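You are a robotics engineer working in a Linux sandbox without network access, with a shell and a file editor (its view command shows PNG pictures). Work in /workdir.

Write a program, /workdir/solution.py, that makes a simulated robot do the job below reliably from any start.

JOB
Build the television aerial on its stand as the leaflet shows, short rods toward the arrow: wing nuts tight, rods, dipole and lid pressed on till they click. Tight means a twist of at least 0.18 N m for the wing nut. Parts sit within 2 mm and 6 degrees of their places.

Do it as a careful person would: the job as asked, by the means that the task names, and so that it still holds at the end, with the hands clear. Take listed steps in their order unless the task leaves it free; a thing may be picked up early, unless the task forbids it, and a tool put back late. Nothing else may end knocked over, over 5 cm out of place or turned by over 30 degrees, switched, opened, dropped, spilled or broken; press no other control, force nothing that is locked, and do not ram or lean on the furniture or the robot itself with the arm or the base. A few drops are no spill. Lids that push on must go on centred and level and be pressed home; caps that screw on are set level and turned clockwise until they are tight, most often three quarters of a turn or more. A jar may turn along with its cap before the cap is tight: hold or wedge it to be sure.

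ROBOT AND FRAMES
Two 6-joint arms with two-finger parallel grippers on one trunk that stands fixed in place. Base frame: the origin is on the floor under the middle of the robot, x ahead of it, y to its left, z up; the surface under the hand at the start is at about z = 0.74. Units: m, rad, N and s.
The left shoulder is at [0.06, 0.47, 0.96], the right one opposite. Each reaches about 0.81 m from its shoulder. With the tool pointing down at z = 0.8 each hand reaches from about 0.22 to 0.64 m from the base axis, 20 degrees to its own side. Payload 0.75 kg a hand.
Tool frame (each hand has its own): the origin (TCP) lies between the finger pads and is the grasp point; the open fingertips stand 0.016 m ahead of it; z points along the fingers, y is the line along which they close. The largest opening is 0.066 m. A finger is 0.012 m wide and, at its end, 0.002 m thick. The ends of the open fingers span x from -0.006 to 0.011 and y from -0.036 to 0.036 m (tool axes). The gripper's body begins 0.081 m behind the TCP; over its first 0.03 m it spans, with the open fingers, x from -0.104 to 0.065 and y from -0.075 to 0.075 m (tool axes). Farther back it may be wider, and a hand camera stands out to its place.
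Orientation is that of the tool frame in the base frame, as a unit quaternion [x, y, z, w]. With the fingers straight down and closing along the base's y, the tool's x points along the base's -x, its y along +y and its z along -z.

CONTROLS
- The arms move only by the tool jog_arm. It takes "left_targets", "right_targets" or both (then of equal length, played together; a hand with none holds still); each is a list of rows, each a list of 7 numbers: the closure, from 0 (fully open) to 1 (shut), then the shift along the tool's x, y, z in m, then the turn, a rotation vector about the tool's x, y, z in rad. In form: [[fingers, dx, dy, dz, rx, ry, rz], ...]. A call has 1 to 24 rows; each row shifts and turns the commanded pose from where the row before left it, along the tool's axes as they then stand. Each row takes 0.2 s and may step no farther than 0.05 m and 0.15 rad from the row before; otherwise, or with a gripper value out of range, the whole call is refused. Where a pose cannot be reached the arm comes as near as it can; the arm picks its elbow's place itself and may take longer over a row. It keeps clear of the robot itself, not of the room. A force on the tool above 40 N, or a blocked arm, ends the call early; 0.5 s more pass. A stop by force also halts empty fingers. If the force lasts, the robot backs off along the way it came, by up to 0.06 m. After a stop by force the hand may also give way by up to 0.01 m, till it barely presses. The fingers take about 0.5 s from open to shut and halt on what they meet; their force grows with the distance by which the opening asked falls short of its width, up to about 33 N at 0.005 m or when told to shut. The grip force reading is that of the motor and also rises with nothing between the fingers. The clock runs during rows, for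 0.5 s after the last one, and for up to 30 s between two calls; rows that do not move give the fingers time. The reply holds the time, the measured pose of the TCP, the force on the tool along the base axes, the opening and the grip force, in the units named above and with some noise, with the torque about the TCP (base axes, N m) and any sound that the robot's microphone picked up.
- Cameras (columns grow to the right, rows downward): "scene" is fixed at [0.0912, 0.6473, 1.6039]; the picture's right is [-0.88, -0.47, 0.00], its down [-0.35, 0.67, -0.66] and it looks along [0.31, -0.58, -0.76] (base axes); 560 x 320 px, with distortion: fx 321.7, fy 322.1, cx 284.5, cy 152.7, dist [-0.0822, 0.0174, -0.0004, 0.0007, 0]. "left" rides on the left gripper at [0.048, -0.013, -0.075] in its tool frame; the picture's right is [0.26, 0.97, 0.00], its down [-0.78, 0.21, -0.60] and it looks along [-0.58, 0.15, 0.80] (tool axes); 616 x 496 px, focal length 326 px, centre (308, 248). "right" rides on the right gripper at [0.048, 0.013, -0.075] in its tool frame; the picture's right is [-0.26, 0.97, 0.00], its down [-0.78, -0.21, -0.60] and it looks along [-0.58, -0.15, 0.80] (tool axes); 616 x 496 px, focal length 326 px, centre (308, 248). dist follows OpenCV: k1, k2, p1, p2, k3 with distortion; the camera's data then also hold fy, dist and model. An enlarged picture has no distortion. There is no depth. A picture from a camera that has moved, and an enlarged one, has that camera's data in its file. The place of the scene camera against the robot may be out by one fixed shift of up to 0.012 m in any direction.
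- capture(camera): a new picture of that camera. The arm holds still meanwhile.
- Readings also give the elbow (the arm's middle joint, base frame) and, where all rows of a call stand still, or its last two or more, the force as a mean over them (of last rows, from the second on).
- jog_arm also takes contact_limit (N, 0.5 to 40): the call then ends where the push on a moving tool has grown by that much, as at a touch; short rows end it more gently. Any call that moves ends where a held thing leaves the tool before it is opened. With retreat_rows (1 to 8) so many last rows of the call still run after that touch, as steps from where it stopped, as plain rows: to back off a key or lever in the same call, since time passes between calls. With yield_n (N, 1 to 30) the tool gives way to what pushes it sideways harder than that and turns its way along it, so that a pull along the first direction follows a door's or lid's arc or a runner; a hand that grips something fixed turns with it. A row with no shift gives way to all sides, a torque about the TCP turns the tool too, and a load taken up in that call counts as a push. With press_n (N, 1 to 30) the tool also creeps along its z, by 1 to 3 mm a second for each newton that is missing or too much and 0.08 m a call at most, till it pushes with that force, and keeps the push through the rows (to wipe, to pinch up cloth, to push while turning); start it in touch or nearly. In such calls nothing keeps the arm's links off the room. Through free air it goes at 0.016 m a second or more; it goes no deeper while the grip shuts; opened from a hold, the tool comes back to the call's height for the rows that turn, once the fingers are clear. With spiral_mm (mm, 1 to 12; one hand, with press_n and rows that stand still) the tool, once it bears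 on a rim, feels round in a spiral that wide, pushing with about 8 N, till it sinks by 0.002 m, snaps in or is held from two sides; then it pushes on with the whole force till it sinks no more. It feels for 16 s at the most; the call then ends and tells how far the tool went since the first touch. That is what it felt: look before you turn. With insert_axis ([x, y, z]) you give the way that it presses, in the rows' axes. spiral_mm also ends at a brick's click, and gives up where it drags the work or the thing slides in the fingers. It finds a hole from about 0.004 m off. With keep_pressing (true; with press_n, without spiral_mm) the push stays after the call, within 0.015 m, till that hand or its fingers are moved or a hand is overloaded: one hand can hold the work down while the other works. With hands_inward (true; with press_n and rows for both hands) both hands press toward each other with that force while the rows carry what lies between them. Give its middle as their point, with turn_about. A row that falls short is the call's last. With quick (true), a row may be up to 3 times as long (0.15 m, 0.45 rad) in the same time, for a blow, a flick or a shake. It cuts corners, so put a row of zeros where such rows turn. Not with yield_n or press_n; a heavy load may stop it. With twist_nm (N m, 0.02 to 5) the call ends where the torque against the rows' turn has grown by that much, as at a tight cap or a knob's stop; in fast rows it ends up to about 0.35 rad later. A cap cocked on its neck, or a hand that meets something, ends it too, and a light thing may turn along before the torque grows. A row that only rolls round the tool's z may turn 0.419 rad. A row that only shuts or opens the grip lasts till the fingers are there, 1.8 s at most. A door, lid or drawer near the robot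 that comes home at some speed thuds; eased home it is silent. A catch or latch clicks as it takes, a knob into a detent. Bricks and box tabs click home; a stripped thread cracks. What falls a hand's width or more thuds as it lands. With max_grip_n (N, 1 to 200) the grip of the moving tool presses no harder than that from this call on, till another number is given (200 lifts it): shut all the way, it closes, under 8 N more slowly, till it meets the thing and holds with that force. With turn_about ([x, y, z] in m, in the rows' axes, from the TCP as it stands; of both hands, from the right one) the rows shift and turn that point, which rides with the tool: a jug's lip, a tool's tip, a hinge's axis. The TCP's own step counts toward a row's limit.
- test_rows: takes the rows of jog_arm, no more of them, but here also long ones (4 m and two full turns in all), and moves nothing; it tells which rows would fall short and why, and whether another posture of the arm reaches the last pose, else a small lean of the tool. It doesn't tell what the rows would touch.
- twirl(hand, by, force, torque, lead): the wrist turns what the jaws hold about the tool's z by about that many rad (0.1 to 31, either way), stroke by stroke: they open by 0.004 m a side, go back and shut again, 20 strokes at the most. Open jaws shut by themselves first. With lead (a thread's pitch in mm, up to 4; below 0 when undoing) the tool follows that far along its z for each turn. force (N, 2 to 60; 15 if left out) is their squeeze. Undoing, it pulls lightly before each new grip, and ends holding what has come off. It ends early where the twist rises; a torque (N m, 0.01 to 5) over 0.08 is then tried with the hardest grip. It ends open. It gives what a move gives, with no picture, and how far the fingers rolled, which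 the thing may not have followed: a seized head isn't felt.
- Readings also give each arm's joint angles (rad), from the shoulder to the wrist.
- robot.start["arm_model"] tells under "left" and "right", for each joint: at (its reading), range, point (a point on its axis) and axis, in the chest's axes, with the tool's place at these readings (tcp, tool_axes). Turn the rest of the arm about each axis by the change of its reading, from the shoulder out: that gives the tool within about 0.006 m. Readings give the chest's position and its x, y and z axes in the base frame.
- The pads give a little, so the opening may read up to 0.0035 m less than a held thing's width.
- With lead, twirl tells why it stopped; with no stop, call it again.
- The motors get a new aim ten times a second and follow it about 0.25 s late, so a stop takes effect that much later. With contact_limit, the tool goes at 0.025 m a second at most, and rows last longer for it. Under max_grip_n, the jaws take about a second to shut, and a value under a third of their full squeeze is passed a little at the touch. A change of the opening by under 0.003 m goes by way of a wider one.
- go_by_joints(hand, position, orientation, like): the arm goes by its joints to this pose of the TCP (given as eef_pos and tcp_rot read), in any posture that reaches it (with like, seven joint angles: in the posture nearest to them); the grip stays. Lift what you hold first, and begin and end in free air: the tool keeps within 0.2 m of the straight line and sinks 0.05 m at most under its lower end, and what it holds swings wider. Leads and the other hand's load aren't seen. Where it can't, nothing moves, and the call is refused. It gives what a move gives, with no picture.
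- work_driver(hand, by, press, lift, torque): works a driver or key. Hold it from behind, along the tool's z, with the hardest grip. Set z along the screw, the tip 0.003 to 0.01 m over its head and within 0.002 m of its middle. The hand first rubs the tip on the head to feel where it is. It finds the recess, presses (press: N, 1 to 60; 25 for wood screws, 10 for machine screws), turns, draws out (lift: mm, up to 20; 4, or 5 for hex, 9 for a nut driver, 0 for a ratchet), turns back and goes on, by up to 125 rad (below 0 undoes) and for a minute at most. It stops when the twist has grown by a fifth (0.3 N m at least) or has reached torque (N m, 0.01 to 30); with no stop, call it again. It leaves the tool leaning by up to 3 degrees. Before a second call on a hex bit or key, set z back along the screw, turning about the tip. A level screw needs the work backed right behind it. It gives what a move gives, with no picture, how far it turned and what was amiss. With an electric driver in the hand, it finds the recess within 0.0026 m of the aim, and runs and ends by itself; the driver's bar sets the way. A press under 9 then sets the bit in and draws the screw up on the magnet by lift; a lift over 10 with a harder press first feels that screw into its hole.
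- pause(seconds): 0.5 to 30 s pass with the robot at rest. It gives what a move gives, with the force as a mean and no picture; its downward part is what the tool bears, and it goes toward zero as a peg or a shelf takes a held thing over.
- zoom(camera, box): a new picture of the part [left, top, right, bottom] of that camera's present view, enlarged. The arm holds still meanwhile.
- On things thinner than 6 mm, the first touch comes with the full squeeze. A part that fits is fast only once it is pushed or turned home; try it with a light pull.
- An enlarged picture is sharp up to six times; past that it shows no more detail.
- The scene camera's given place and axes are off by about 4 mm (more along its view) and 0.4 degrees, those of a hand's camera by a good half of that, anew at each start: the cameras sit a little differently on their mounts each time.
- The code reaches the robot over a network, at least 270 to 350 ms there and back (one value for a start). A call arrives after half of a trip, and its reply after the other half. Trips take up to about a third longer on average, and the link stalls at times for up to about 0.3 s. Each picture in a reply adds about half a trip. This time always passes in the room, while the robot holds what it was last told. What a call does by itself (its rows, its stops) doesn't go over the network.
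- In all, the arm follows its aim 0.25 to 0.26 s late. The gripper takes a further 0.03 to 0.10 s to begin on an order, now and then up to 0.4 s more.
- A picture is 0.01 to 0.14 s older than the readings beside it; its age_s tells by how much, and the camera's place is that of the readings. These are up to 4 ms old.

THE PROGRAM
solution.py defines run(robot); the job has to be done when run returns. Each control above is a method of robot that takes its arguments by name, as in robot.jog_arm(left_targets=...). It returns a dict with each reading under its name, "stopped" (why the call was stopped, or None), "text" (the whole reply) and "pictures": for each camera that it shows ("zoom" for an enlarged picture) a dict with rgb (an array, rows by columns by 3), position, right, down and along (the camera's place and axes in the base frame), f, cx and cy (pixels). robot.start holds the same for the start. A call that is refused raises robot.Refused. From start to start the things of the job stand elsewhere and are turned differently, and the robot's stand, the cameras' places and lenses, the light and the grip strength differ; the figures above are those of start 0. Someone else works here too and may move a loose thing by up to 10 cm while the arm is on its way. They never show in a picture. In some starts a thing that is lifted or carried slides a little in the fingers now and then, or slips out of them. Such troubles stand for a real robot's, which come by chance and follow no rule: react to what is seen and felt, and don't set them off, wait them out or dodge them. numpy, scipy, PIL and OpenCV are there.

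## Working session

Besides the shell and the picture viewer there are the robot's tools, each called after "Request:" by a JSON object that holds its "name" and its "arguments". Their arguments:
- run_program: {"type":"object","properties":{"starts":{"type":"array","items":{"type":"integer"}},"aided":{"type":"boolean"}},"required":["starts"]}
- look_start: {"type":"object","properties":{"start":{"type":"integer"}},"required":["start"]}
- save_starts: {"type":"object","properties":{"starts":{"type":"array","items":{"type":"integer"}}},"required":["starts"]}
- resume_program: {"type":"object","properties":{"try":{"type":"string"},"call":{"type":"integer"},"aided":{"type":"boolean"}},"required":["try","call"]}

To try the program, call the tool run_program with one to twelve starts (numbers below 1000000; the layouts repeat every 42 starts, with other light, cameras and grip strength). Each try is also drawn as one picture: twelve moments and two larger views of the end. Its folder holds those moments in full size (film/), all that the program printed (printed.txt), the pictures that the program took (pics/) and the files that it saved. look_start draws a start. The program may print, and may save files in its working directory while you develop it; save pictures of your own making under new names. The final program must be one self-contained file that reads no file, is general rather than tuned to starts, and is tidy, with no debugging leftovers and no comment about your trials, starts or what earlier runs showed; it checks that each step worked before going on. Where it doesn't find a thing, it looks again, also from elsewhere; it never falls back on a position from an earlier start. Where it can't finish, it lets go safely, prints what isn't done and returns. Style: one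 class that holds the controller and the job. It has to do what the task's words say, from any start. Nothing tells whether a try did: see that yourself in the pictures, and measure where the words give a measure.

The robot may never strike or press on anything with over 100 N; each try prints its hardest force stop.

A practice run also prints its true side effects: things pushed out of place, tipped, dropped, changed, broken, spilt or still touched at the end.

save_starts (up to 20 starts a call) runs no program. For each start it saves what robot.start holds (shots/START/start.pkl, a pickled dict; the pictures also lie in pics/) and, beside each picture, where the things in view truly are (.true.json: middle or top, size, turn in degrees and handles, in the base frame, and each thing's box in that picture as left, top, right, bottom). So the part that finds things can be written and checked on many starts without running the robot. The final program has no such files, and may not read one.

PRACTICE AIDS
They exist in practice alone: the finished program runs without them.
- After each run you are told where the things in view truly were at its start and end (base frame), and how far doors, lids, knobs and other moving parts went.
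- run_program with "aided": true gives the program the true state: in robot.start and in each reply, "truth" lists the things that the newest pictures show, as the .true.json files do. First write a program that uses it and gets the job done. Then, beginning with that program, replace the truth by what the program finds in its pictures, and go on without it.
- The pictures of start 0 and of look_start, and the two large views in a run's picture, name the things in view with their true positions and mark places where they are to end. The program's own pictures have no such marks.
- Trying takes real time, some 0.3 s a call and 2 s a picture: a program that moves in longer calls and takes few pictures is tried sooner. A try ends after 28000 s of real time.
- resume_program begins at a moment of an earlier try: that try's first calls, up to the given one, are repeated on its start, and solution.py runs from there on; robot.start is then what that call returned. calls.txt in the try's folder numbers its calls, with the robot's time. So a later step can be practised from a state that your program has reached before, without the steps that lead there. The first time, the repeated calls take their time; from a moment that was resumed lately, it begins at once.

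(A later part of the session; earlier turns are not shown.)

```bash
cd /workdir; cat src/c_parts.py; cat src/e_plan.py
```

```text
def legs(length, height):
    """The two legs of a clip, which straddle the boom."""
    return [p for s in (-1, 1) for p in prism([(s * 11.1, 0), (s * 9.7, 0), (s * 7.9, 1.6), (s * 7.9, height), (s * 11.1, height)],
                                              -length, length, 'x', w=0.6)]


def stud(x, foot, top):
    return tube((x, 0, foot), (x, 0, top - 1), 2.8, ends=(0.5, 0)) + ring((x, 0, top), 2.0, rim=True)


def rod_shape(half):
    return (box(-7, 7, -11.1, 11.1, 9.1, 23, 1.3, w=2) + legs(7, 9.1)
            + [p for s in (-1, 1) for p in tube((0, s * 11.1, 16), (0, s * half, 16), 4.7, ends=(1, 2), vague=1.2)])


def stand_shape():
    arrow = [(89.6, -9.2), (124.6, -9.2), (124.6, -22.4), (155, 0), (124.6, 22.4), (124.6, 9.2), (89.6, 9.2)]
    return (box(-170, 170, -42.5, 42.5, 0, 8.5, 2) + tube((-10.1, 0, 8.5), (-10.1, 0, 79.8), 12.4, ends=(0.5, 0))
            + box(-50.2, 30, -13.3, 13.3, 79.8, 85.8, 1.8) + stud(-35.1, 85.8, 112) + stud(14.9, 85.8, 112)
            + outline([(x, y, 8.6) for x, y in arrow]))


def boom_shape(sides=1.0):
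    holes = [ring((x, 0, 15), 3.35 if abs(x) == 25 else 2.37, w=3) for x in (-125, -68, -25, 25, 70, 125, 180, 235, 290)]
    ends = [outline([(x, -7.5, 15), (x, 7.5, 15)]) for x in (-279.5, 305.5)] if sides < 1 else []
    return box(-279.5, 305.5, -7.5, 7.5, 0, 15, w=sides) + stud(-265, 15, 28) + sum(holes + ends, [])


def clamp_shape():
    return (box(-38, 38, -11, 11, 9, 12) + box(-38, 38, -11, -7.9, 0, 9) + box(-38, 38, 7.9, 11, 0, 9)
            + ring((25, 0, 12), 3.5) + ring((-25, 0, 12), 3.5))


def nut_shape():
    wing = [(5.3, 0), (12.25, 4.5), (16, 12.2), (14.5, 19), (9.35, 19), (5.3, 9.5)]
    return (tube((0, 0, 0), (0, 0, 9), 7.26) + ring((0, 0, 9), 3.3) + ring((0, 0, 0), 3.3, (0, 0, -1))
            + [p for s in (-1, 1) for p in prism([(s * x, z) for x, z in wing], -1.5, 1.5, 'y')])


def bracket_shape():
    pieces = box(-24.6, 25.4, -7.4, 7.4, 9.5, 13) + ring((-44.5, 0, 13), 3.5, w=2)
    for x0, x1 in ((-55.5, -24.6), (25.4, 43.3)):
        pieces += box(x0, x1, -11, 11, 9.5, 13) + box(x0, x1, -11, -8.1, 0, 9.5) + box(x0, x1, 8.1, 11, 0, 9.5)
    for x, top in STEPS:
        pieces += box(x - 12, x + 12, -7.4, 7.4, top - 12, top) + ring((x, 0, top), 2.4, w=2)
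        if top > 25:
            pieces += box(x - 12, x - 7, -7, 7, 13, top - 12)
    return pieces


def dipole_shape():
    pieces = (box(-22.3, 22.3, -27, 27, 14.8, 22, 2.7) + box(-18.5, 18.5, -23.5, 23.5, 22, 28) + legs(20, 14.8)
              + outline([(14.5, 19.5, 28), (-14.5, 19.5, 28), (-14.5, -19.5, 28), (14.5, -19.5, 28)]))
    for s in (-1, 1):
        bow = [(16.45 * np.cos(a), s * (108 + 16.45 * np.sin(a)), 17.25) for a in np.linspace(0, np.pi, 5)]
        path = [(16.45, s * 27, 17.25)] + bow + [(-16.45, s * 27, 17.25)]
        for a, b in zip(path, path[1:]):
            pieces += tube(a, b, 2.85, ends=(0, 0), vague=0.6)
    return pieces


def balun_shape():
    return box(-14, 14, -19, 19, 0, 1.3) + box(-8, 8, -10.6, 10.6, -2, 20, 3.4) + ring((0, 14.2, 1.5), 3) + ring((0, -14.2, 1.5), 3)


def finger_shape(s, apart=0.0):
    """A finger in the tool's frame, on side s and that many mm from the middle."""
    tip, root, knuckle, carrier = [(x0, x1, s * (apart + y0), s * (apart + y1), z) for x0, x1, y0, y1, z in (
        (-1.5, 8.6, 0.2, 1.7, 15.7), (-17.5, 17.5, 4.5, 22.2, -30), (-27, 29, 3, 25, -42), (-33, 29, 4, 25, -62))]
    return loft(tip, root) + loft(root, knuckle, w=0) + loft(knuckle, carrier, w=0)


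STEPS = ((-4.5, 25), (19.5, 59), (43.4, 93))
ROD_LENGTHS = {'reflector': 139, 'red': 84, 'yellow': 74, 'green': 64}
SHAPES = {kind: assemble(pieces) for kind, pieces in {
    'stand': stand_shape(), 'boom': boom_shape(), 'clamp': clamp_shape(), 'nut': nut_shape(), 'bracket': bracket_shape(),
    'dipole': dipole_shape(), 'balun': balun_shape(), 'lid': box(-22, 22, -27, 27, 0, 24, 1),
    **{kind: rod_shape(half) for kind, half in ROD_LENGTHS.items()}}.items()}
FINGERS = {s: assemble(finger_shape(s)) for s in (-1, 1)}
TABLE, MAT, MAT_SIZE = 0.740, 0.747, np.array([0.36, 0.9])
MAT_SHAPE = assemble(box(-180, 180, -450, 450, -2, 0))
SINGLE = ('stand', 'boom', 'clamp', 'bracket', 'dipole', 'balun', 'lid')


# ---------------------------------------------------------------- room for the hand
BODY = assemble(box(-16, 26, -77, 77, -96, -70) + box(24, 68, -26, 26, -92, -66) + box(-35, 32, -30, 30, -215, -60)
                + box(-114, -33, -24, 24, -143, -98))
ROBOT = np.array([(x, y, 0.835) for x in (0.08, 0.13, 0.175) for y in np.arange(-0.7, 0.7, 0.01)]
                 + [(0.06 + 0.07 * np.cos(a), y + 0.07 * np.sin(a), z) for y in (-0.47, 0.47)
                    for a in np.arange(-2, 2.1, 0.25) for z in np.arange(0.85, 1.0, 0.015)])
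EASEL = np.array([(0.2 + 0.35 * z, y, z) for y in np.arange(-0.25, 0.25, 0.012) for z in np.arange(0, 0.24, 0.015)])
PARKED = np.array([-0.1, -0.15, 1.55, 0, 1.65, 0])


def surface_points(shape):
    """Points along the edges and across the faces of a shape's solids."""
    points = []
    for solid in shape.solids:
        on = np.abs(solid.corners @ solid.planes[:, :3].T - solid.planes[:, 3]) < 1e-6
        for (a, faces_a), (b, faces_b) in itertools.combinations(zip(solid.corners, on), 2):
            if (faces_a & faces_b).any():
                points.append(np.linspace(a, b, int(norm(a - b) / 0.004) + 2))
    points = np.vstack(points)
    return points[np.unique(np.round(points / 0.002), axis=0, return_index=True)[1]]


CLOUDS = {kind: surface_points(shape) for kind, shape in SHAPES.items()}


def distance(shape, points, far=0.03):
    """About how far the nearest of the points is from a shape, in its frame; far at the most."""
    low, high = shape.corners.min(0) - far, shape.corners.max(0) + far
    points = points[((points > low) & (points < high)).all(1)]
    return float((shape.planes[..., :3] @ points.T - shape.planes[..., 3:]).max(1).min(initial=far))


def lowest(shape, T):
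    return float((shape.corners @ T[2, :3]).min() + T[2, 3])


def fingertips_low(T, width):
    return min(lowest(FINGERS[s], T @ shift(y=s * width / 2)) for s in (-1, 1))


def hand_room(T, width, points):
    """The room that the hand has to spare among the points; the body needs more of it than the fingers."""
    p = move(inv(T), points)
    body = min(distance(BODY, p), lowest(BODY, T) - MAT)
    p[:, 1] = np.abs(p[:, 1]) - width / 2
    return min(distance(FINGERS[1], p) - 0.001, (body - 0.005) / 2)


def arm_room(hand, q, points):
    wrist, elbow = links(hand, q)[0][[4, 2], :3, 3]
    p = points[points[:, 2] > min(wrist[2], elbow[2]) - 0.07] - elbow
    along = wrist - elbow
    aside = p - np.outer(np.clip(p @ along / (along @ along), 0, 1), along)
    return float(np.linalg.norm(aside, axis=1).min(initial=1)) - 0.04


def lean(T):
    """How far the fingers are from pointing down."""
    return np.pi - tilt(T)


def strain(q, T):
    """How poor a posture is for fine work: a stretched arm, a leaning hand, joints near their ends."""
    if q is None or q[2] < 0.56 or lean(T) > 53 * DEG:
        return np.inf
    ends = np.maximum(0.3 - np.minimum(q - LOWEST, HIGHEST - q), 0)
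    return (max(1.1 - q[2], 0) / 0.3) ** 2 + (lean(T) / (35 * DEG)) ** 2 + 10 * float(ends @ ends) + 0.1 * q[3] ** 2


# ---------------------------------------------------------------- how the parts can be held, and where they go
def grips(point, width, yaw=0, fits=True, cost=0.0, pitches=range(-48, 49, 8), rolls=(0,), depth=5.0):
    """Ways to pinch a point of a part (mm and degrees), the fingertips at most depth below it. With those that fit, it can be mounted."""
    found = []
    for flip, pitch, roll in itertools.product((0, 180), pitches, rolls):
        R = tool_axes((yaw + flip) * DEG, pitch * DEG, roll * DEG)
        G = frame(R, np.array(point) * MM - R @ PAD)
        too_deep = (point[2] - depth) * MM - fingertips_low(G, width * MM) if fits else 0
        found.append(Rec(G=lifted(G, max(too_deep, 0)), width=width * MM, fits=fits, cost=cost))
    return found


ALL_ROUND = range(-180, 180, 15)
ROD_GRIPS = grips((0, 0, 18.5), 14, 90, depth=7) + [grip for y in (-24, 24) for grip in (
    grips((0, y, 16), 9.7, 90, cost=2.0, pitches=range(-32, 33, 16), rolls=(-15, 0, 15), depth=8)
    + grips((0, y, 16), 9.7, 90, False, 0.5, pitches=(-24, 0, 24), rolls=[r for r in ALL_ROUND if abs(r) > 15]))]
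GRIPS = {
    'boom': grips((8, 0, 8.5), 15, depth=6),
    'clamp': grips((0, 0, 7.5), 22) + grips((-29, 0, 7.5), 22, fits=False, cost=0.7) + grips((29, 0, 7.5), 22, fits=False, cost=0.7),
    'nut': grips((0, 0, 5), 14.5, depth=3.8) + grips((0, 0, 12), 32, 90, False, 0.5, ALL_ROUND),
    'bracket': grips((-4.5, 0, 21), 14.8) + grips((19.5, 0, 53), 14.8, cost=0.7),
    'dipole': grips((0, 0, 20), 44.6, 90, depth=3.5) + grips((0, 0, 20), 54, cost=0.5, depth=3.7),
    'balun': grips((0, 0, 15), 16, 90, depth=6) + grips((0, 0, 15), 21.2, depth=6),
    'lid': grips((0, 0, 14), 44, 90, depth=7) + grips((0, 0, 14), 54, cost=0.5, depth=7),
    **dict.fromkeys(ROD_LENGTHS, ROD_GRIPS)}
MIDDLES = {'stand': (0, 0, 10), 'boom': (13, 0, 7.5), 'clamp': (0, 0, 7.5), 'nut': (0, 0, 7), 'bracket': (8, 0, 34), 'dipole': (0, 0, 18), 'balun': (0, 0, 7),
           'lid': (0, 0, 15), **dict.fromkeys(ROD_LENGTHS, (0, 0, 15))}
SMALL = ('clamp', 'nut', 'balun', 'lid')
STROKE, CLEAR, DRIVE, CLENCH = np.pi + 0.65, 0.042, 0.017, 0.0135


def resting(kind, R):
    """The pose into which a part falls when it is let go on a level surface (z = 0), turned by R."""
    corners = SHAPES[kind].corners - np.array(MIDDLES[kind]) * MM
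    tips = spokes(UP, 16)[:16]
    for size in (0.05, 0.01, 0.002):
        ways = np.array([np.eye(3)] + [turn(size * axis) for axis in tips])
        while k := np.argmax((ways[:, 2] @ R @ corners.T).min(1) - 1e-7 * (np.arange(17) > 0)):
            R = ways[k] @ R
    return grounded(kind, R)


def grounded(kind, R):
    return lifted(frame(R), -lowest(SHAPES[kind], frame(R)))


def righting(kind, G):
    """The most upright pose in which a part held so can be set down (on z = 0), and the pose into which it then falls."""
    excess = lean(G) - 46 * DEG
    if excess < 2.5 * DEG:
        return grounded(kind, np.eye(3)), grounded(kind, np.eye(3))
    R = turn(excess * unit(np.cross(G[:3, 2], -UP) + [1e-6, 0, 0]))
    return grounded(kind, R), resting(kind, R)


def leaflet_step(kind, on, x, z, first, turns=2, thread=0.0):
    """A part's seat (mm) on another, how far above it they first meet, in how many ways it can be turned there,
    and how far it is screwed down from there."""
    seats = [frame(rz(2 * np.pi * k / turns), (x * MM, 0, z * MM)) for k in range(turns)]
    return Rec(kind=kind, on=on, seats=seats, first=first * MM, thread=thread * MM, clicks=kind not in ('boom', 'clamp', 'bracket', 'nut'))


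LEAFLET = [leaflet_step(*entry) for entry in (
    ('boom', 'stand', -10.1, 85.8, 26.2, 1), ('clamp', 'boom', 0, 6, 11.2),
    ('nut', 'boom', -25, 23.6, 2.6, 18, 5.6), ('nut', 'boom', 25, 23.6, 2.6, 18, 5.6),
    ('bracket', 'boom', -220.5, 5.5, 13, 1), ('nut', 'boom', -265, 25.4, 2.6, 18, 6.9),
    ('dipole', 'boom', -125, 0.2, 14.8), ('balun', 'dipole', 0, 22, 8), ('lid', 'dipole', 0, 22, 6),
    *[('reflector', 'bracket', x, top - 9.1, 9.1) for x, top in STEPS],
    *[(kind, 'boom', x, 5.9, 9.1) for kind, places in (('red', (-68, 70)), ('yellow', (125, 180)), ('green', (235, 290))) for x in places])]


def effort(hand, T):
    return strain(inverse(hand, T, 0.04), T)


def posture_cost(hand, T, width, points, rise=0.008):
    """How hard it is to work with the tool at T, to come to it along the fingers and to rise from it."""
    cost = effort(hand, T)
    if cost == np.inf or inverse(hand, lifted(T, rise), 0.02) is None or inverse(hand, backed(T, 0.05), 0.02) is None:
        return np.inf
    near = points[np.abs(points - backed(T, 0.06)[:3, 3]).max(1) < 0.17]
    room = np.inf
    for U in (T, backed(T, 0.02), backed(T, 0.045), lifted(T, rise)):
        room = min(room, hand_room(U, width, near))
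        if room < 0:
            return np.inf
    if arm_room(hand, inverse(hand, T), points) < 0.005:
        return np.inf
    return cost + 2 * max(1 - room / 0.003, 0)


def pick_option(hand, grip, kind, T, points, skews=((0, 0),)):
    """The best way to take a part that lies at T with this grip, the jaws twisted and tipped by one of the skews (degrees)."""
    plain, best = T @ grip.G, None
    if lean(plain) > 53 * DEG or norm(plain[:2, 3] - SHOULDER[hand][:2]) > 0.76:
        return None
    floor, own, pad = max(lowest(SHAPES[kind], T), TABLE), move(T, CLOUDS[kind]), move(plain, PAD)
    for twist, tip in skews:
        cost = grip.cost + abs(twist) / 12 + abs(tip) / 8
        tool = turned(turned(plain, tip * DEG * np.cross(plain[:3, 1], UP), pad), twist * DEG * UP, pad) if twist or tip else plain
        if cost + effort(hand, tool) >= (best.cost if best else np.inf):
            continue
        p = move(inv(tool), own)
        between = np.abs(p[(np.abs(p[:, 0] - PAD[0]) < 0.007) & (np.abs(p[:, 2] - 0.008) < 0.008), 1])
        width = max(grip.width, 2 * between.max(initial=0)) if twist or tip else grip.width
        for gap, more in ((0.007, 0), (0.011, 0.2), (0.004, 0.8)):
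            opening = min(width + 2 * gap, OPENING)
            higher = max(floor + 0.0012 - fingertips_low(tool, opening), 0)
            if higher < (0.005 if tip else 0.003):
                total = cost + more + posture_cost(hand, lifted(tool, higher), opening, np.vstack([points, own]))
                if total < (best.cost if best else np.inf):
                    best = Rec(cost=total, hand=hand, grip=grip, G=inv(T) @ lifted(tool, higher), opening=opening, skew=(twist, tip), stage=None)
                    break
    return best


def transfer_picks(kind, T, points, skewed=False):
    """All the ways to take a part that lies at T; the skewed ones meet a small part at a slant."""
    skews = list(itertools.product((0, 12, -12, 24, -24, 36, -36, 48, -48), (0, 8, -8, 16, -16, 24, -24)))[1:] if skewed else [(0, 0)]
    if kind in SMALL or not skewed:
        for grip in sorted(GRIPS[kind], key=lambda grip: lean(T @ grip.G)):
            yield from filter(None, (pick_option(hand, grip, kind, T, points, skews) for hand in HANDS))


def easiest_pick(kind, T, points):
    """The cost of the easiest way to take a part, or of the first that is easy enough."""
    least = np.inf
    for option in itertools.chain(transfer_picks(kind, T, points), transfer_picks(kind, T, points, True)):
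        least = min(least, option.cost)
        if least < 2:
            break
    return least


def seat_option(hand, G, width, step, fixture, points):
    """The cost and the seat that suit a part held so best."""
    ranked = sorted((effort(hand, fixture @ seat @ G), k) for k, seat in enumerate(step.seats))
    costs = [(posture_cost(hand, fixture @ step.seats[k] @ G, width + 0.007, points, step.first + 0.008), k)
             for cost, k in ranked[:4] if cost < np.inf]
    cost, k = min(costs, default=(np.inf, 0))
    return cost, step.seats[k]


def direct_way(kind, T, points, seatings):
    """The best pick of a part at T after which it can be mounted at once."""
    best = None
    for seating in seatings:
        if best and seating.cost + seating.grip.cost >= best.cost:
            break
        option = pick_option(seating.hand, seating.grip, kind, T, points, [(0, 0), (10, 0), (-10, 0)][:3 if kind in SMALL else 1])
        if option and (best is None or option.cost + seating.cost < best.cost):
            best = option
            best.cost += seating.cost
    return best


def rolled(T, angle):
    """The tool's pose when the middle of the fingers is on the axis of T and they are rolled about it."""
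    return T @ frame(rz(angle)) @ shift(x=-PAD[0])


def turning_way(hand, seat, points):
    """The best posture for spinning a nut down to its seat by rolling the wrist: the joints at the middle of a stroke."""
    near, best = points[np.abs(points - seat).max(1) < 0.25], None
    rolls = np.arange(-11, 12) * STROKE / 15
    for slant, bearing in [(0, 0)] + list(itertools.product(np.arange(5, 31, 5) * DEG, np.arange(12) * 30 * DEG)):
        R = rz(bearing) @ ry(slant) @ DOWN
        for higher in (0, 0.003):
            tips = max(0.002 + 0.023 * math.sin(slant), 0.007) + higher
            T = frame(R, seat + 0.014 * UP - (0.0157 - (0.014 - tips) / math.cos(slant)) * R[:, 2])
            q = inverse(hand, T, -0.2)
            if q is None:
                continue
            q[5] = 0
            T = forward(hand, q)
            cost = effort(hand, T) + (slant / 0.3) ** 2 + higher / 0.01
            if cost >= (best.cost if best else np.inf) or inverse(hand, backed(T, 0.04), 0.02) is None or arm_room(hand, q, points) < 0.005:
                continue
            rooms = np.array([hand_room(rolled(T, roll), CLEAR, near) for roll in rolls])
            for k in range(len(rolls) - 15):
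                total, middle = cost + 3 * max(1 - rooms[k:k + 16].min() / 0.003, 0) ** 2, (rolls[k] + rolls[k + 15]) / 2
                if total + 0.1 * abs(middle) < (best.cost if best else np.inf):
                    best = Rec(cost=total + 0.1 * abs(middle), hand=hand, T=T @ frame(rz(middle)), room=rooms[k:k + 16].min())
    return best
```

```bash
cd /workdir; ls runs/034_start3 runs/034_start3/fit | head -60; head -c 5000 runs/034_start3/log.txt; echo; tail -20 runs/034_start3/printed.txt; sed -n 470,490p runs/034_start3/calls.txt | cut -c1-200
```

```text
runs/034_start3:
calls.txt
film
film.png
fit
log.txt
pics
printed.txt
solution.py
state
trace.txt

runs/034_start3/fit:
0489.jpg
0491.jpg
0498.jpg
0500.jpg
0502.jpg
0505.jpg
0517.jpg
0525.jpg
0536.jpg
0545.jpg
0555.jpg
0565.jpg
0574.jpg
0583.jpg
0594.jpg
0605.jpg
0610.jpg
0617.jpg
0619.jpg
0627.jpg
0629.jpg
0631.jpg
0634.jpg
0647.jpg
0659.jpg
0670.jpg
0679.jpg
0690.jpg
0700.jpg
0710.jpg
0721.jpg
0730.jpg
0741.jpg
0746.jpg
0753.jpg
0755.jpg
0762.jpg
0764.jpg
0766.jpg
0769.jpg
0781.jpg
0789.jpg
0800.jpg
0810.jpg
0821.jpg
0828.jpg
0839.jpg
[482] WAY bracket left 0.1 direct (0, 0)
[482] travel left 31 spare 0 [20. 24.]
[483]    reply jog_arm None ['left hand out of reach, approached as far as the arm can: row 7 (row 7: the arm is stretched; short by 0.004 m and 0.035 rad)']
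[483]    RESYNC left [ 0.21  0.77 -1.49 -0.17  0.7  -3.62]
[483]    RESYNC right [ 1.64 -0.09 -0.13  0.18  0.18  2.89]
[483] SETBACK Refused('row 1 steps farther than a row can; nothing moved') Traceback (most recent call last):
  File "solution.py", line 2101, in attempt
    action(*arguments)
    ~~~~~~^^^^^^^^^^^^
  File "solution.py", line 2086, in advance
    self.fetch(step)
    ~~~~~~~~~~^^^^^^
  File "solution.py", line 2068, in fetch
    self.take(name, way)
    ~~~~~~~~~^^^^^^^^^^^
  File "solution.py", line 1757, in take
    self.travel(hand, self.joints_for(hand, goal(0.048)), self.widest(goal(0.048), way.opening, self.obstacles(self.layout())))
    ~~~~~~~~~~~^^^^^^^^^^^^^^^^^^^^^^^^^^^^^^^^^^^^^^^^^^^^^^^^^^^^^^^^^^^^^^^^^^^^^^^^^^^^^^^^^^^^^^^^^^^^^^^^^^^^^^^^^^^^^^^^
  File "solution.py", line 1508, in travel
    if not self.follow(hand, best.path, quick=True):
           ~~~~~~~~~~~^^^^^^^^^^^^^^^^^^^^^^^^^^^^^
  File "solution.py", line 1270, in follow
    if self.call('jog_arm', **self.rows(hand, aims[k:k + 24], closure), **options)['stopped']:
       ~~~~~~~~~^^^^^^^^^^^^^^^^^^^^^^^^^^^^^^^^^^^^^^^^^^^^^^^^^^^^^^^^^^^^^^^^^^
  File "solution.py", line 1201, in call
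    self.reply = getattr(self.robot, control)(**arguments)
                 ~~~~~~~~~~~~~~~~~~~~~~~~~~~~^^^^^^^^^^^^^
  File "solution.py", line 2134, in g
    r = f(**k); Spy.count += 1
           ~~~~~~~~~~~~^^
Refused: row 1 steps farther than a row can; nothing moved

[483] WAY bracket left 0.1 direct (0, 0)
[483] travel right 28 spare 0 [30. 30.]
[484]    RESYNC left [ 0.24  0.68 -1.76 -0.23  1.   -3.88]
[485] travel left 48 spare 0 [30. 24.]
[489]   fit bracket ok score 0.54 odd 1.7 share 1.00 away [0.2 0.6 1.3 0.3 0.  0. ]
[489]   wide bracket ok score 0.55 odd 0.2 share 1.00 away [ 0.4  0.7  1.7  0.3 -0.1 -0. ]
[489]   fit stand none
[489] take bracket left change [ 0.2  0.2 -0.1  0.2 -0.  -0. ] opening 0.029 lean 8
[491]   fit bracket ok score 0.53 odd 0.6 share 1.00 away [ 0.2 -0.4 -0.3 -0.1 -0.  -0.1]
[491]   wide bracket ok score 0.53 odd 0.0 share 1.00 away [ 0.2 -0.4 -0.4 -0.1  0.  -0.1]
[492]    settle [ 0.1 -2.1 -0.1] [-0.2  0.2  0. ]
[493]    settle [ 0.6  1.  -0.4] [-0.1 -0.5 -0.3]
[494]    grasp error [-0.3 -0.4 -0.5 -0.1  0.1 -0.1]
[495] gripped F [-4.1, 3.2, 2.8] M [-0.16, -0.03, -0.06] w 0.0139 33.1 lag [ 0. 14. 12.  4.  2.  3.] tool [355.8 238.9 780.2]
[496] mount bracket left cost 0.1 ['boom']
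[496] travel left 19 spare 0 [16. 17.]
[498]   fit bracket ok score 0.63 odd 1.5 share 0.89 away [-1.1  0.1  0.   0.   0.3 -0.3]
[498]   wide bracket ok score 0.64 odd 0.0 share 0.90 away [-1.2  0.1 -0.   0.   0.4 -0.3]
[498]   fit boom none
[498]   fit boom none
[498]    doubt [4.3 6.6 1.3 0.3 0.3 1.3]
[498] travel left 7 spare 0 [14. 17.]
[500]   fit bracket ok score 0.62 odd 0.0 share 0.89 away [-0.  0. -0. -0.  0.  0.]
[500]   wide bracket ok score 0.61 odd 0.0 share 0.90 away [-0. -0. -0. -0.  0.  0.]
[500]   fit boom ok score 0.81 odd 10.8 share 0.28 away [  0.  -14.2  -0.1  -0.    0.   -0.5]
[500]   fit boom ok score 0.81 odd 10.8 share 0.28 away [  0.  -14.2  -0.1  -0.    0.   -0.5]
[500]    doubt [4.3 0.8 1.3 0.3 0.3 0.2]
[500] travel left 7 spare 0 [18. 17.]
[502]   fit bracket ok score 0.62 odd 0.4 share 0.89 away [-0.   0.  -0.   0.   0.   0.1]
[502]   wide bracket ok score 0.61 odd 0.0 share 0.90 away [-0.1  0.  -0.   0.   0.   0.1]
[502]   fit boom none
[502]   fit boom none
[502]    doubt [5.9 6.3 1.4 0.3 0.3 1.2]
[502] travel left 7 spare 0 [14. 17.]
[505]   fit bracket ok score 0.62 odd 0.6 share 0.89 away [-0.   0.  -0.  -0.   0.   0.1]
[505]   wide bracket ok score 0.62 odd 0.0 share 0.90 away [-0.   0.   0.  -0.   0.   0.1]
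[505]   fit boom ok score 0.70 odd 0.1 share 0.11 away [ 0.  -1.4  0.   0.  -0.   0. ]
[505]   fit boom ok score 0.70 odd 0.1 share 0.11 away [ 0.  -1.4  0.   0.  -0.   0. ]
[505]    doubt [5.9 0.7 1.4 0.3 0.3 0.3] lean 9 room 0.00591006613709478 in hand [-1.7  0.1 -0.3  0.   0.5 -0.2]
[505] CHECKPOINT hover bracket t 1040.2 cpu 14 wall 00:53:02
[505]    settle [-0.8  2.6 -1.7] [ 0.4 -0.1  0.1]
[506]    settle [-0.4 -1.9  0.2] [ 0.3  0.7 -0.2]
[507]    settle [ 1.3 -0.8  1.8] [0.8 0.4 0.1]
[508]    settle [ 0.6 -0.5  1.9] [0.7 0.3 0.3]
[510] lower [ 0.6  2.  14.5 -0.2  0.1  0.1] F [0.2, 0.3, 2.9] M [0.17, 0.1, -0.01] w 0.0139 33.1 lag [  4.  11.   9. -10.  -1.  15.] tool [451.3 252.2 885.2]
[511] lower [ 0.2  1.2 14.3 -0.5 -0.1  0. ] F [-0.9, 0.0, 4.4] M [-0.03, -0.25, 0.0] w 0.0139 33.7 lag [ 2.  4.  8. -5. -7. 11.] tool [450.8 252.6 885. ]
[512] lower [ 0.2  1.  14.2 -0.5 -0.
setback: row 1 steps farther than a row can; nothing moved
setback: the bracket does not go on
setback: the bracket does not go on
setback: the bracket does not go on
setback: the bracket does not go on
setback: the bracket does not go on
setback: the bracket does not go on
^^^^^^^^^^^^^^^^^^^^^^^^^^^^^^^^^^^^^^^
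  File "solution.py", line 1201, in call
    self.reply = getattr(self.robot, control)(**arguments)
                 ~~~~~~~~~~~~~~~~~~~~~~~~~~~~^^^^^^^^^^^^^
  File "solution.py", line 2135, in g
    if r.get('time_s', 0) > Spy.limit: raise SystemExit('time limit')
                                       ^^^^^^^^^^^^^^^^^^^^^^^^^^^^^^
SystemExit: time limit

470 960.8 s jog_arm
471 964.1 s jog_arm
472 967.4 s jog_arm
473 970.7 s jog_arm
474 973.9 s jog_arm
475 975.2 s jog_arm
476 976.5 s jog_arm
477 977.8 s jog_arm
478 978.8 s jog_arm
479 980.2 s jog_arm
480 981.5 s jog_arm
481 981.8 s capture
482 983.9 s capture
483 988.3 s jog_arm
484 995.6 s jog_arm
485 997.5 s jog_arm
486 1004.8 s jog_arm
487 1010.4 s jog_arm
488 1011.7 s jog_arm
489 1012.0 s capture
490 1014.5 s jog_arm
```

```bash
cd /workdir; cat src/resume.txt; ls runs/033_start3/state; sed -n 476,486p runs/033_start3/calls.txt; tail -8 runs/033_start3/trace.txt | cut -c1-250; grep -n "" runs/034_start3/trace.txt | head -5 | cut -c1-300; cat src/h_move.py; cat src/g_plan.py
```

```text
/workdir/runs/033_start3/state/0482_done nut 3.pkl
0034_survey.pkl
0071_hover boom.pkl
0086_set boom.pkl
0089_done boom.pkl
0103_hover clamp.pkl
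0141_set clamp.pkl
0144_done clamp.pkl
0158_hover nut 2.pkl
0180_set nut 2.pkl
0249_done nut 2.pkl
0286_hover nut 1.pkl
0310_set nut 1.pkl
0367_hover nut 3.pkl
0439_set nut 3.pkl
0482_done nut 3.pkl
476 978.3 s jog_arm
477 979.6 s jog_arm
478 980.8 s jog_arm
479 982.2 s jog_arm
480 983.5 s jog_arm
481 983.8 s capture
482 985.8 s capture
483 994.2 s jog_arm
484 996.8 s jog_arm
485 997.1 s capture
486 999.8 s jog_arm
480 jog_arm {'left_targets': 2, 'quick': True} 983.5 [0.4602, 0.0497, 0.9069] [0.84, 0.754, 0.0, 0.932, -0.089, 1.29, 0.119] [-1.4, 2.8, 1.1] [-0.1, -0.09, 0.0] 0.0424
481 capture {'camera': 'left'} None None None None None None
482 capture {'camera': 'scene'} None
483 jog_arm {'left_targets': 24, 'quick': True} 994.2 [0.3812, 0.2105, 0.9147] [0.649, 0.211, 0.0, 1.801, 0.075, 1.028, 1.763] [4.8, -4.0, -1.1] [0.12, 0.07, -0.03] 0.0659
484 jog_arm {'left_targets': 9, 'quick': True} 996.8 [0.3537, 0.2406, 0.8291] [0.609, 0.271, 0.0, 2.056, 0.15, 0.738, 2.025] [1.0, -0.3, 2.3] [0.12, 0.09, -0.03] 0.0659
485 capture {'camera': 'left'} None None None None None None
486 jog_arm {'left_targets': 3} 999.8 [0.3542, 0.2393, 0.7985] [0.618, 0.349, 0.0, 2.068, 0.148, 0.648, 2.028] [0.3, -0.6, 1.4] [0.04, 0.17, 0.02] 0.0291
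487 capture {'camera': 'left'} None None None None None None
1:483 jog_arm {'left_targets': 24, 'quick': True} 988.3 [0.4652, 0.0354, 0.971] [0.852, 0.969, 0.0, 0.307, -0.096, 1.733, -1.861] [-3.9, 4.8, -1.3] [-0.14, -0.08, -0.03] 0.0659
2:484 jog_arm {'right_targets': 24, 'quick': True} 995.6 [0.3744, -0.3968, 1.123] [0.22, -0.159, 0.0, 1.541, 0.016, 1.676, 0.541] [0.1, 0.4, 2.9] [-0.01, 0.13, 0.0] 0.0657
3:485 jog_arm {'right_targets': 5, 'quick': True} 997.5 [0.388, -0.4973, 1.1115] [-0.073, -0.136, 0.0, 1.555, -0.016, 1.651, 0.028] [-0.1, 0.3, 2.7] [0.05, 0.15, 0.02] 0.0657
4:486 jog_arm {'left_targets': 24, 'quick': True} 1004.8 [0.438, 0.1225, 0.953] [0.75, 0.492, 0.0, 1.227, -0.017, 1.309, -0.202] [6.6, -6.4, 1.3] [0.14, 0.08, 0.0] 0.0659
5:487 jog_arm {'left_targets': 24, 'quick': True} 1010.4 [0.3578, 0.2416, 0.8678] [0.607, 0.192, 0.0, 2.009, 0.117, 0.86, 2.075] [0.5, 0.0, 1.8] [0.11, 0.14, 0.0] 0.0659

    # ---- travelling
    def tool_at(self, hand, q):
        """Where the tool truly is when the joints read q."""
        arm = shift(*-SHOULDER[hand]) @ forward(hand, q + self.joint_errors(hand, q)[0])
        return self.nodes[hand + ' base'].T @ arm @ self.nodes[hand + ' wrist'].T @ self.nodes[hand].T

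    def load(self, hand):
        return next((name for name, node in self.nodes.items() if node.kind and node.parent == hand), None)

    def surroundings(self, hand):
        """Points on all that a travelling hand has to keep clear of."""
        other = links(OTHER[hand], self.q[OTHER[hand]])[0][[2, 4, 5], :3, 3]
        arm = (np.linspace(other[:-1], other[1:], 12).reshape(-1, 1, 3) + 0.07 * np.vstack([np.eye(3), -np.eye(3)])).reshape(-1, 3)
        return np.vstack([self.obstacles(self.layout(), self.load(hand)), move(self.pose('mat'), EASEL), arm])

    def clearance(self, hand, q, points):
        """The room around the hand, its load and the forearm at the joint readings q; 0.03 at the most."""
        T, load, width = self.tool_at(hand, q), self.load(hand), max(self.width(hand), OPENING * (1 - self.closure[hand]))
        bodies = [(BODY, T)] + [(FINGERS[s], T @ shift(y=s * width / 2)) for s in (-1, 1)]
        if load:
            bodies.append((SHAPES[self.nodes[load].kind], T @ self.nodes[load].T))
        rooms = [arm_room(hand, q, points), 0.03]
        for shape, U in bodies:
            corners = move(U, shape.corners)
            near = points[((points > corners.min(0) - 0.03) & (points < corners.max(0) + 0.03)).all(1)]
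            rooms += [distance(shape, move(inv(U), near)), corners[:, 2].min() - TABLE]
        return min(rooms)

    def above(self, hand, T, height):
        """Joint readings for the pose T raised to a height, and drawn in toward the shoulder as far as need be."""
        inward = unit(np.append(SHOULDER[hand][:2] - T[:2, 3], 0))
        for k in range(9):
            q = self.joints_for(hand, shift(*(0.02 * k * inward + max(height - T[2, 3], 0) * UP)) @ T, 0.02)
            if q is not None and q[2] > 0.6:
                return q
        return None

    def routes(self, hand, end):
        """Ways through the joints' space to the readings end, the shortest first."""
        S, E = self.pose(hand), self.tool_at(hand, end)
        yield [end]
        for height in (0.85, 0.9, 0.95, 1.0, 1.06):
            for out, back in ((0, 0), (0.05, 0), (0, 0.05), (0.05, 0.05)):
                first, last = backed(S, out), backed(E, back)
                stops = [self.joints_for(hand, first), self.above(hand, first, height), self.above(hand, last, height), self.joints_for(hand, last)]
                yield [q for q in stops if q is not None] + [end]
            near = [self.above(hand, frame(T[:3, :3], SHOULDER[hand] + (T[:3, 3] - SHOULDER[hand]) * [0.8, 0.8, 1]), height) for T in (S, E)]
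            yield [q for q in (self.above(hand, S, height), *near, self.above(hand, E, height)) if q is not None] + [end]

    def travel(self, hand, end, width=None):
        """Takes the hand through free air to the joint readings end, by a route with room to spare."""
        if end is None:
            raise RuntimeError('the place is out of reach')
        if width is not None:
            self.closure[hand] = 1 - width / OPENING
        points, load, best = self.surroundings(hand), self.load(hand), None
        span = np.abs(SHAPES[self.nodes[load].kind].corners).max() if load else 0
        ends = [self.clearance(hand, q, points) for q in (self.q[hand], end)]
        for stops in self.routes(hand, end):
            path, gone, last = [], [0.0], self.q[hand]
            for stop in stops:
                turns = np.abs(stop - last)
                sweep = turns @ [0.5, 0.55, 0.4, 0.1, 0.2, 0.03] + span * (turns[0] + turns[3:].sum())
                count = int(np.ceil(max(sweep / 0.045, turns[3:].sum() / 0.22 + turns[:3].sum() / 0.15) - 0.05))
                path += [last + (stop - last) * (k + 1) / count for k in range(count)]
                gone += [gone[-1] + sweep * (k + 1) / count for k in range(count)]
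                last = stop if count else last
            spare = 0.0
            for q, s in zip(path, gone[1:]):
                need = min(0.025, ends[0] - 0.002 + 0.12 * s, ends[1] - 0.002 + 0.12 * (gone[-1] - s))
                spare = min(spare, self.clearance(hand, q, points) - need)
                if best and spare <= best.spare:
                    break
            else:
                best = Rec(spare=spare, path=path or [end])
            if best.spare == 0:
                break
        log('travel', hand, len(best.path), 'spare', round(best.spare * 1e3), (np.array(ends) * 1e3).round())  # dev
        if best.spare < -0.018:
            raise RuntimeError('no free way for the hand')
        if not self.follow(hand, best.path, quick=True):
            raise RuntimeError('the hand was stopped on its way')

    def park(self, hand):
        q = PARKED
        if norm(self.q[hand] - q) > 0.2:
            self.travel(hand, q)

    def lookout(self, hand, point, reach, avoid=()):
        """Joint readings and their cost for a view of a point from about that far above, unlike the views to avoid."""
        options, points = [], self.surroundings(hand)
        for slant, bearing, spin in itertools.product((0, 0.25, 0.5, 0.75), np.arange(8) * np.pi / 4, np.arange(12) * np.pi / 6):
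            R = rz(bearing) @ ry(slant) @ rz(spin) @ DOWN
            if slant or not bearing:
                q = inverse(hand, frame(R @ rx(-0.2), point - reach * R[:, 2]) @ inv(self.lens[hand]), 0.1)
                if q is not None and q[2] > 0.7:
                    alike = sum(max(0, 1 - norm(R[:, 2] - d) / 0.5) for d in avoid)
                    options.append((4 * slant ** 2 + 0.15 * norm(q - self.q[hand]) + 0.15 * abs(q[3]) + 3 * alike, q, R[:, 2]))
        for cost, q, direction in sorted(options, key=lambda o: o[0])[:30]:
            if self.clearance(hand, q, points) > 0.025:
                return Rec(cost=cost, hand=hand, q=q, direction=direction)
        return None

    # ---- planning
    def layout(self):
        """Each part's kind and pose."""
        return {name: (node.kind, self.pose(name)) for name, node in self.nodes.items() if node.kind}

    def loose(self, kind):
        """The parts of a kind whose place is known and that are yet to be mounted."""
        return [name for name, node in self.nodes.items() if node.kind == kind and name not in self.mounted]

    def obstacles(self, layout, without=None):
        return np.vstack([ROBOT] + [move(T, CLOUDS[kind]) for name, (kind, T) in layout.items() if name != without])

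    def foresee(self, index, name):
        """The obstacles as they will be when a step's turn has come for a part, and the pose of what it goes on."""
        layout, used = self.layout(), {name, *self.mounted}
        del layout[name]
        for k in range(len(self.mounted), index):
            step = self.steps[k]
            other = step.kind if step.kind in SINGLE else k
            if other != name:
                layout[other] = (step.kind, layout[step.on][1] @ step.seats[0])
        return self.obstacles(layout), layout[self.steps[index].on][1]

    def seatings(self, step, fixture, points):
        """The hands and grips with which a step can be done, the best first."""
        options = [Rec(hand=hand, grip=grip, cost=1.5 * seat_option(hand, grip.G, grip.width, step, fixture, points)[0])
                   for hand in HANDS for grip in GRIPS[step.kind] if grip.fits]
        return sorted([o for o in options if o.cost < np.inf], key=lambda o: o.cost + o.grip.cost)

    def free_spots(self, points):
        """Places on the mat, each with its distance to the nearest thing that stands there or hangs over it."""
        spots = move(self.pose('mat'), np.array([(x, y, 0) for x in np.arange(-0.15, 0.16, 0.025) for y in np.arange(-0.4, 0.41, 0.025)]))
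        clear = cKDTree(points[:, :2]).query(spots[:, :2])[0]
        return spots[clear > 0.022], clear[clear > 0.022]

    def on_mat(self, kind, T):
        """Whether a part at T has its foot on the mat and keeps off the leaflet behind it."""
        corners = move(inv(self.pose('mat')) @ T, SHAPES[kind].corners)
        foot = corners[corners[:, 2] < corners[:, 2].min() + 0.002]
        return (np.abs(foot[:, :2]) < MAT_SIZE / 2 - 0.015).all() and np.abs(corners[:, 0]).max() < MAT_SIZE[0] / 2 + 0.01

    def staging(self, kind, hand, G, width, now, then, seatings):
        """Where to set a held part down so that it is easy to take up again, if possible straight for its step.

        now and then are the obstacles at the two times."""
        held, lands = righting(kind, G)
        spots, clear = self.free_spots(np.vstack([now, then]))
        stretch = {h: (np.maximum(np.linalg.norm(spots[:, :2] - SHOULDER[h][:2], axis=1) - 0.5, 0) / 0.06) ** 2 for h in HANDS}
        anyhow = [Rec(hand=hand, grip=grip, cost=5.0) for grip in GRIPS[kind] if abs(lean(lands @ grip.G)) < 25 * DEG][:12]
        for takers in ([seatings[:12]] if seatings and tilt(lands) < 0.1 else []) + [anyhow]:
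            rank = stretch[hand] + np.min([stretch[s.hand] for s in takers[:6]], 0) + np.maximum(0.06 - clear, 0) / 0.02
            found = []
            for k in np.argsort(rank)[:70]:
                near = [p[np.abs(p - spots[k]).max(1) < 0.32] for p in (now, then)]
                stages = [frame(rz(a), spots[k]) for a in heading(self.pose('mat')) + np.arange(12) * 30 * DEG]
                stages = [S for S in stages if self.on_mat(kind, S @ lands)]
                rough = [effort(hand, S @ held @ G) + min(s.cost + effort(s.hand, S @ lands @ s.grip.G) for s in takers) for S in stages]
                for cost, S in sorted(zip(rough, stages), key=lambda item: item[0])[:5]:
                    room = min(distance(SHAPES[kind], move(inv(S @ lands), p)) for p in near) if cost < np.inf else 0
                    cost = posture_cost(hand, S @ held @ G, width + 0.008, near[0]) if room > 0.012 else np.inf
                    way = direct_way(kind, S @ lands, near[1], takers) if cost < np.inf else None
                    if way:
                        found.append(Rec(cost=cost + way.cost + (0.03 - room) / 0.01 + 0.3 * rank[k], T=S @ held, lands=S @ lands))
                        break
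                if len(found) == 4:
                    break
            if found:
                return min(found, key=lambda o: o.cost)
        return None

    def staged_way(self, kind, T, now, then, seatings):
        """The best pick of a part at T for setting it down at a better place."""
        picks, found = list(transfer_picks(kind, T, now)), []
        picks = picks or list(transfer_picks(kind, T, now, skewed=True))
        for option in picks:
            held, lands = righting(kind, option.G)
            option.cost += 8 * tilt(lands) + 3 * tilt(inv(lands) @ held) + lean(held @ option.G)
        for option in sorted(picks, key=lambda o: o.cost)[:6]:
            stage = self.staging(kind, option.hand, option.G, option.grip.width, now, then, seatings)
            if stage:
                found.append(Rec(**{**vars(option), 'cost': option.cost + stage.cost + 3, 'stage': stage}))
            if len(found) == 2:
                break
        return min(found, key=lambda o: o.cost, default=None)

    def best_way(self, step):
        """The part to take next for a step, and how: straight to its seat, or to a better place first."""
        layout, names = self.layout(), self.loose(step.kind)
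        points = {name: self.obstacles(layout, name) for name in names}
        seatings = self.seatings(step, layout[step.on][1], points[names[0]] if len(names) == 1 else self.obstacles(layout))
        ways = {name: direct_way(step.kind, layout[name][1], points[name], seatings) for name in names}
        for name in sorted(names, key=lambda n: tilt(layout[n][1])):
            if min(way.cost if way else np.inf for way in ways.values()) > seatings[0].cost + 7 + 3 * self.transfers:
                staged = self.staged_way(step.kind, layout[name][1], points[name], points[name], seatings)
                ways[name] = min(filter(None, (ways[name], staged)), key=lambda way: way.cost, default=None)
        return min(((name, way) for name, way in ways.items() if way), key=lambda item: item[1].cost, default=(names[0], None))

    def clearing(self, name, taken):
        """How to move a part aside now, if it will be hard to reach once the part that is to be taken has been mounted."""
        step, layout = self.steps[len(self.mounted)], self.layout()
        kind, T = layout[name]
        after = {**layout, taken: (step.kind, layout[step.on][1] @ step.seats[0])}
        if distance(SHAPES[step.kind], move(inv(after[taken][1]) @ T, CLOUDS[kind]), 0.2) >= 0.2:
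            return None
        later = easiest_pick(kind, T, self.obstacles(after, name))
        now = self.obstacles(layout, name)
        if later < 3 or easiest_pick(kind, T, now) > min(later - 1, 20):
            return None
        index = max(k for k, s in enumerate(self.steps) if s.kind == kind)
        then, fixture = self.foresee(index, name)
        return self.staged_way(kind, T, now, then, self.seatings(self.steps[index], fixture, then))
```

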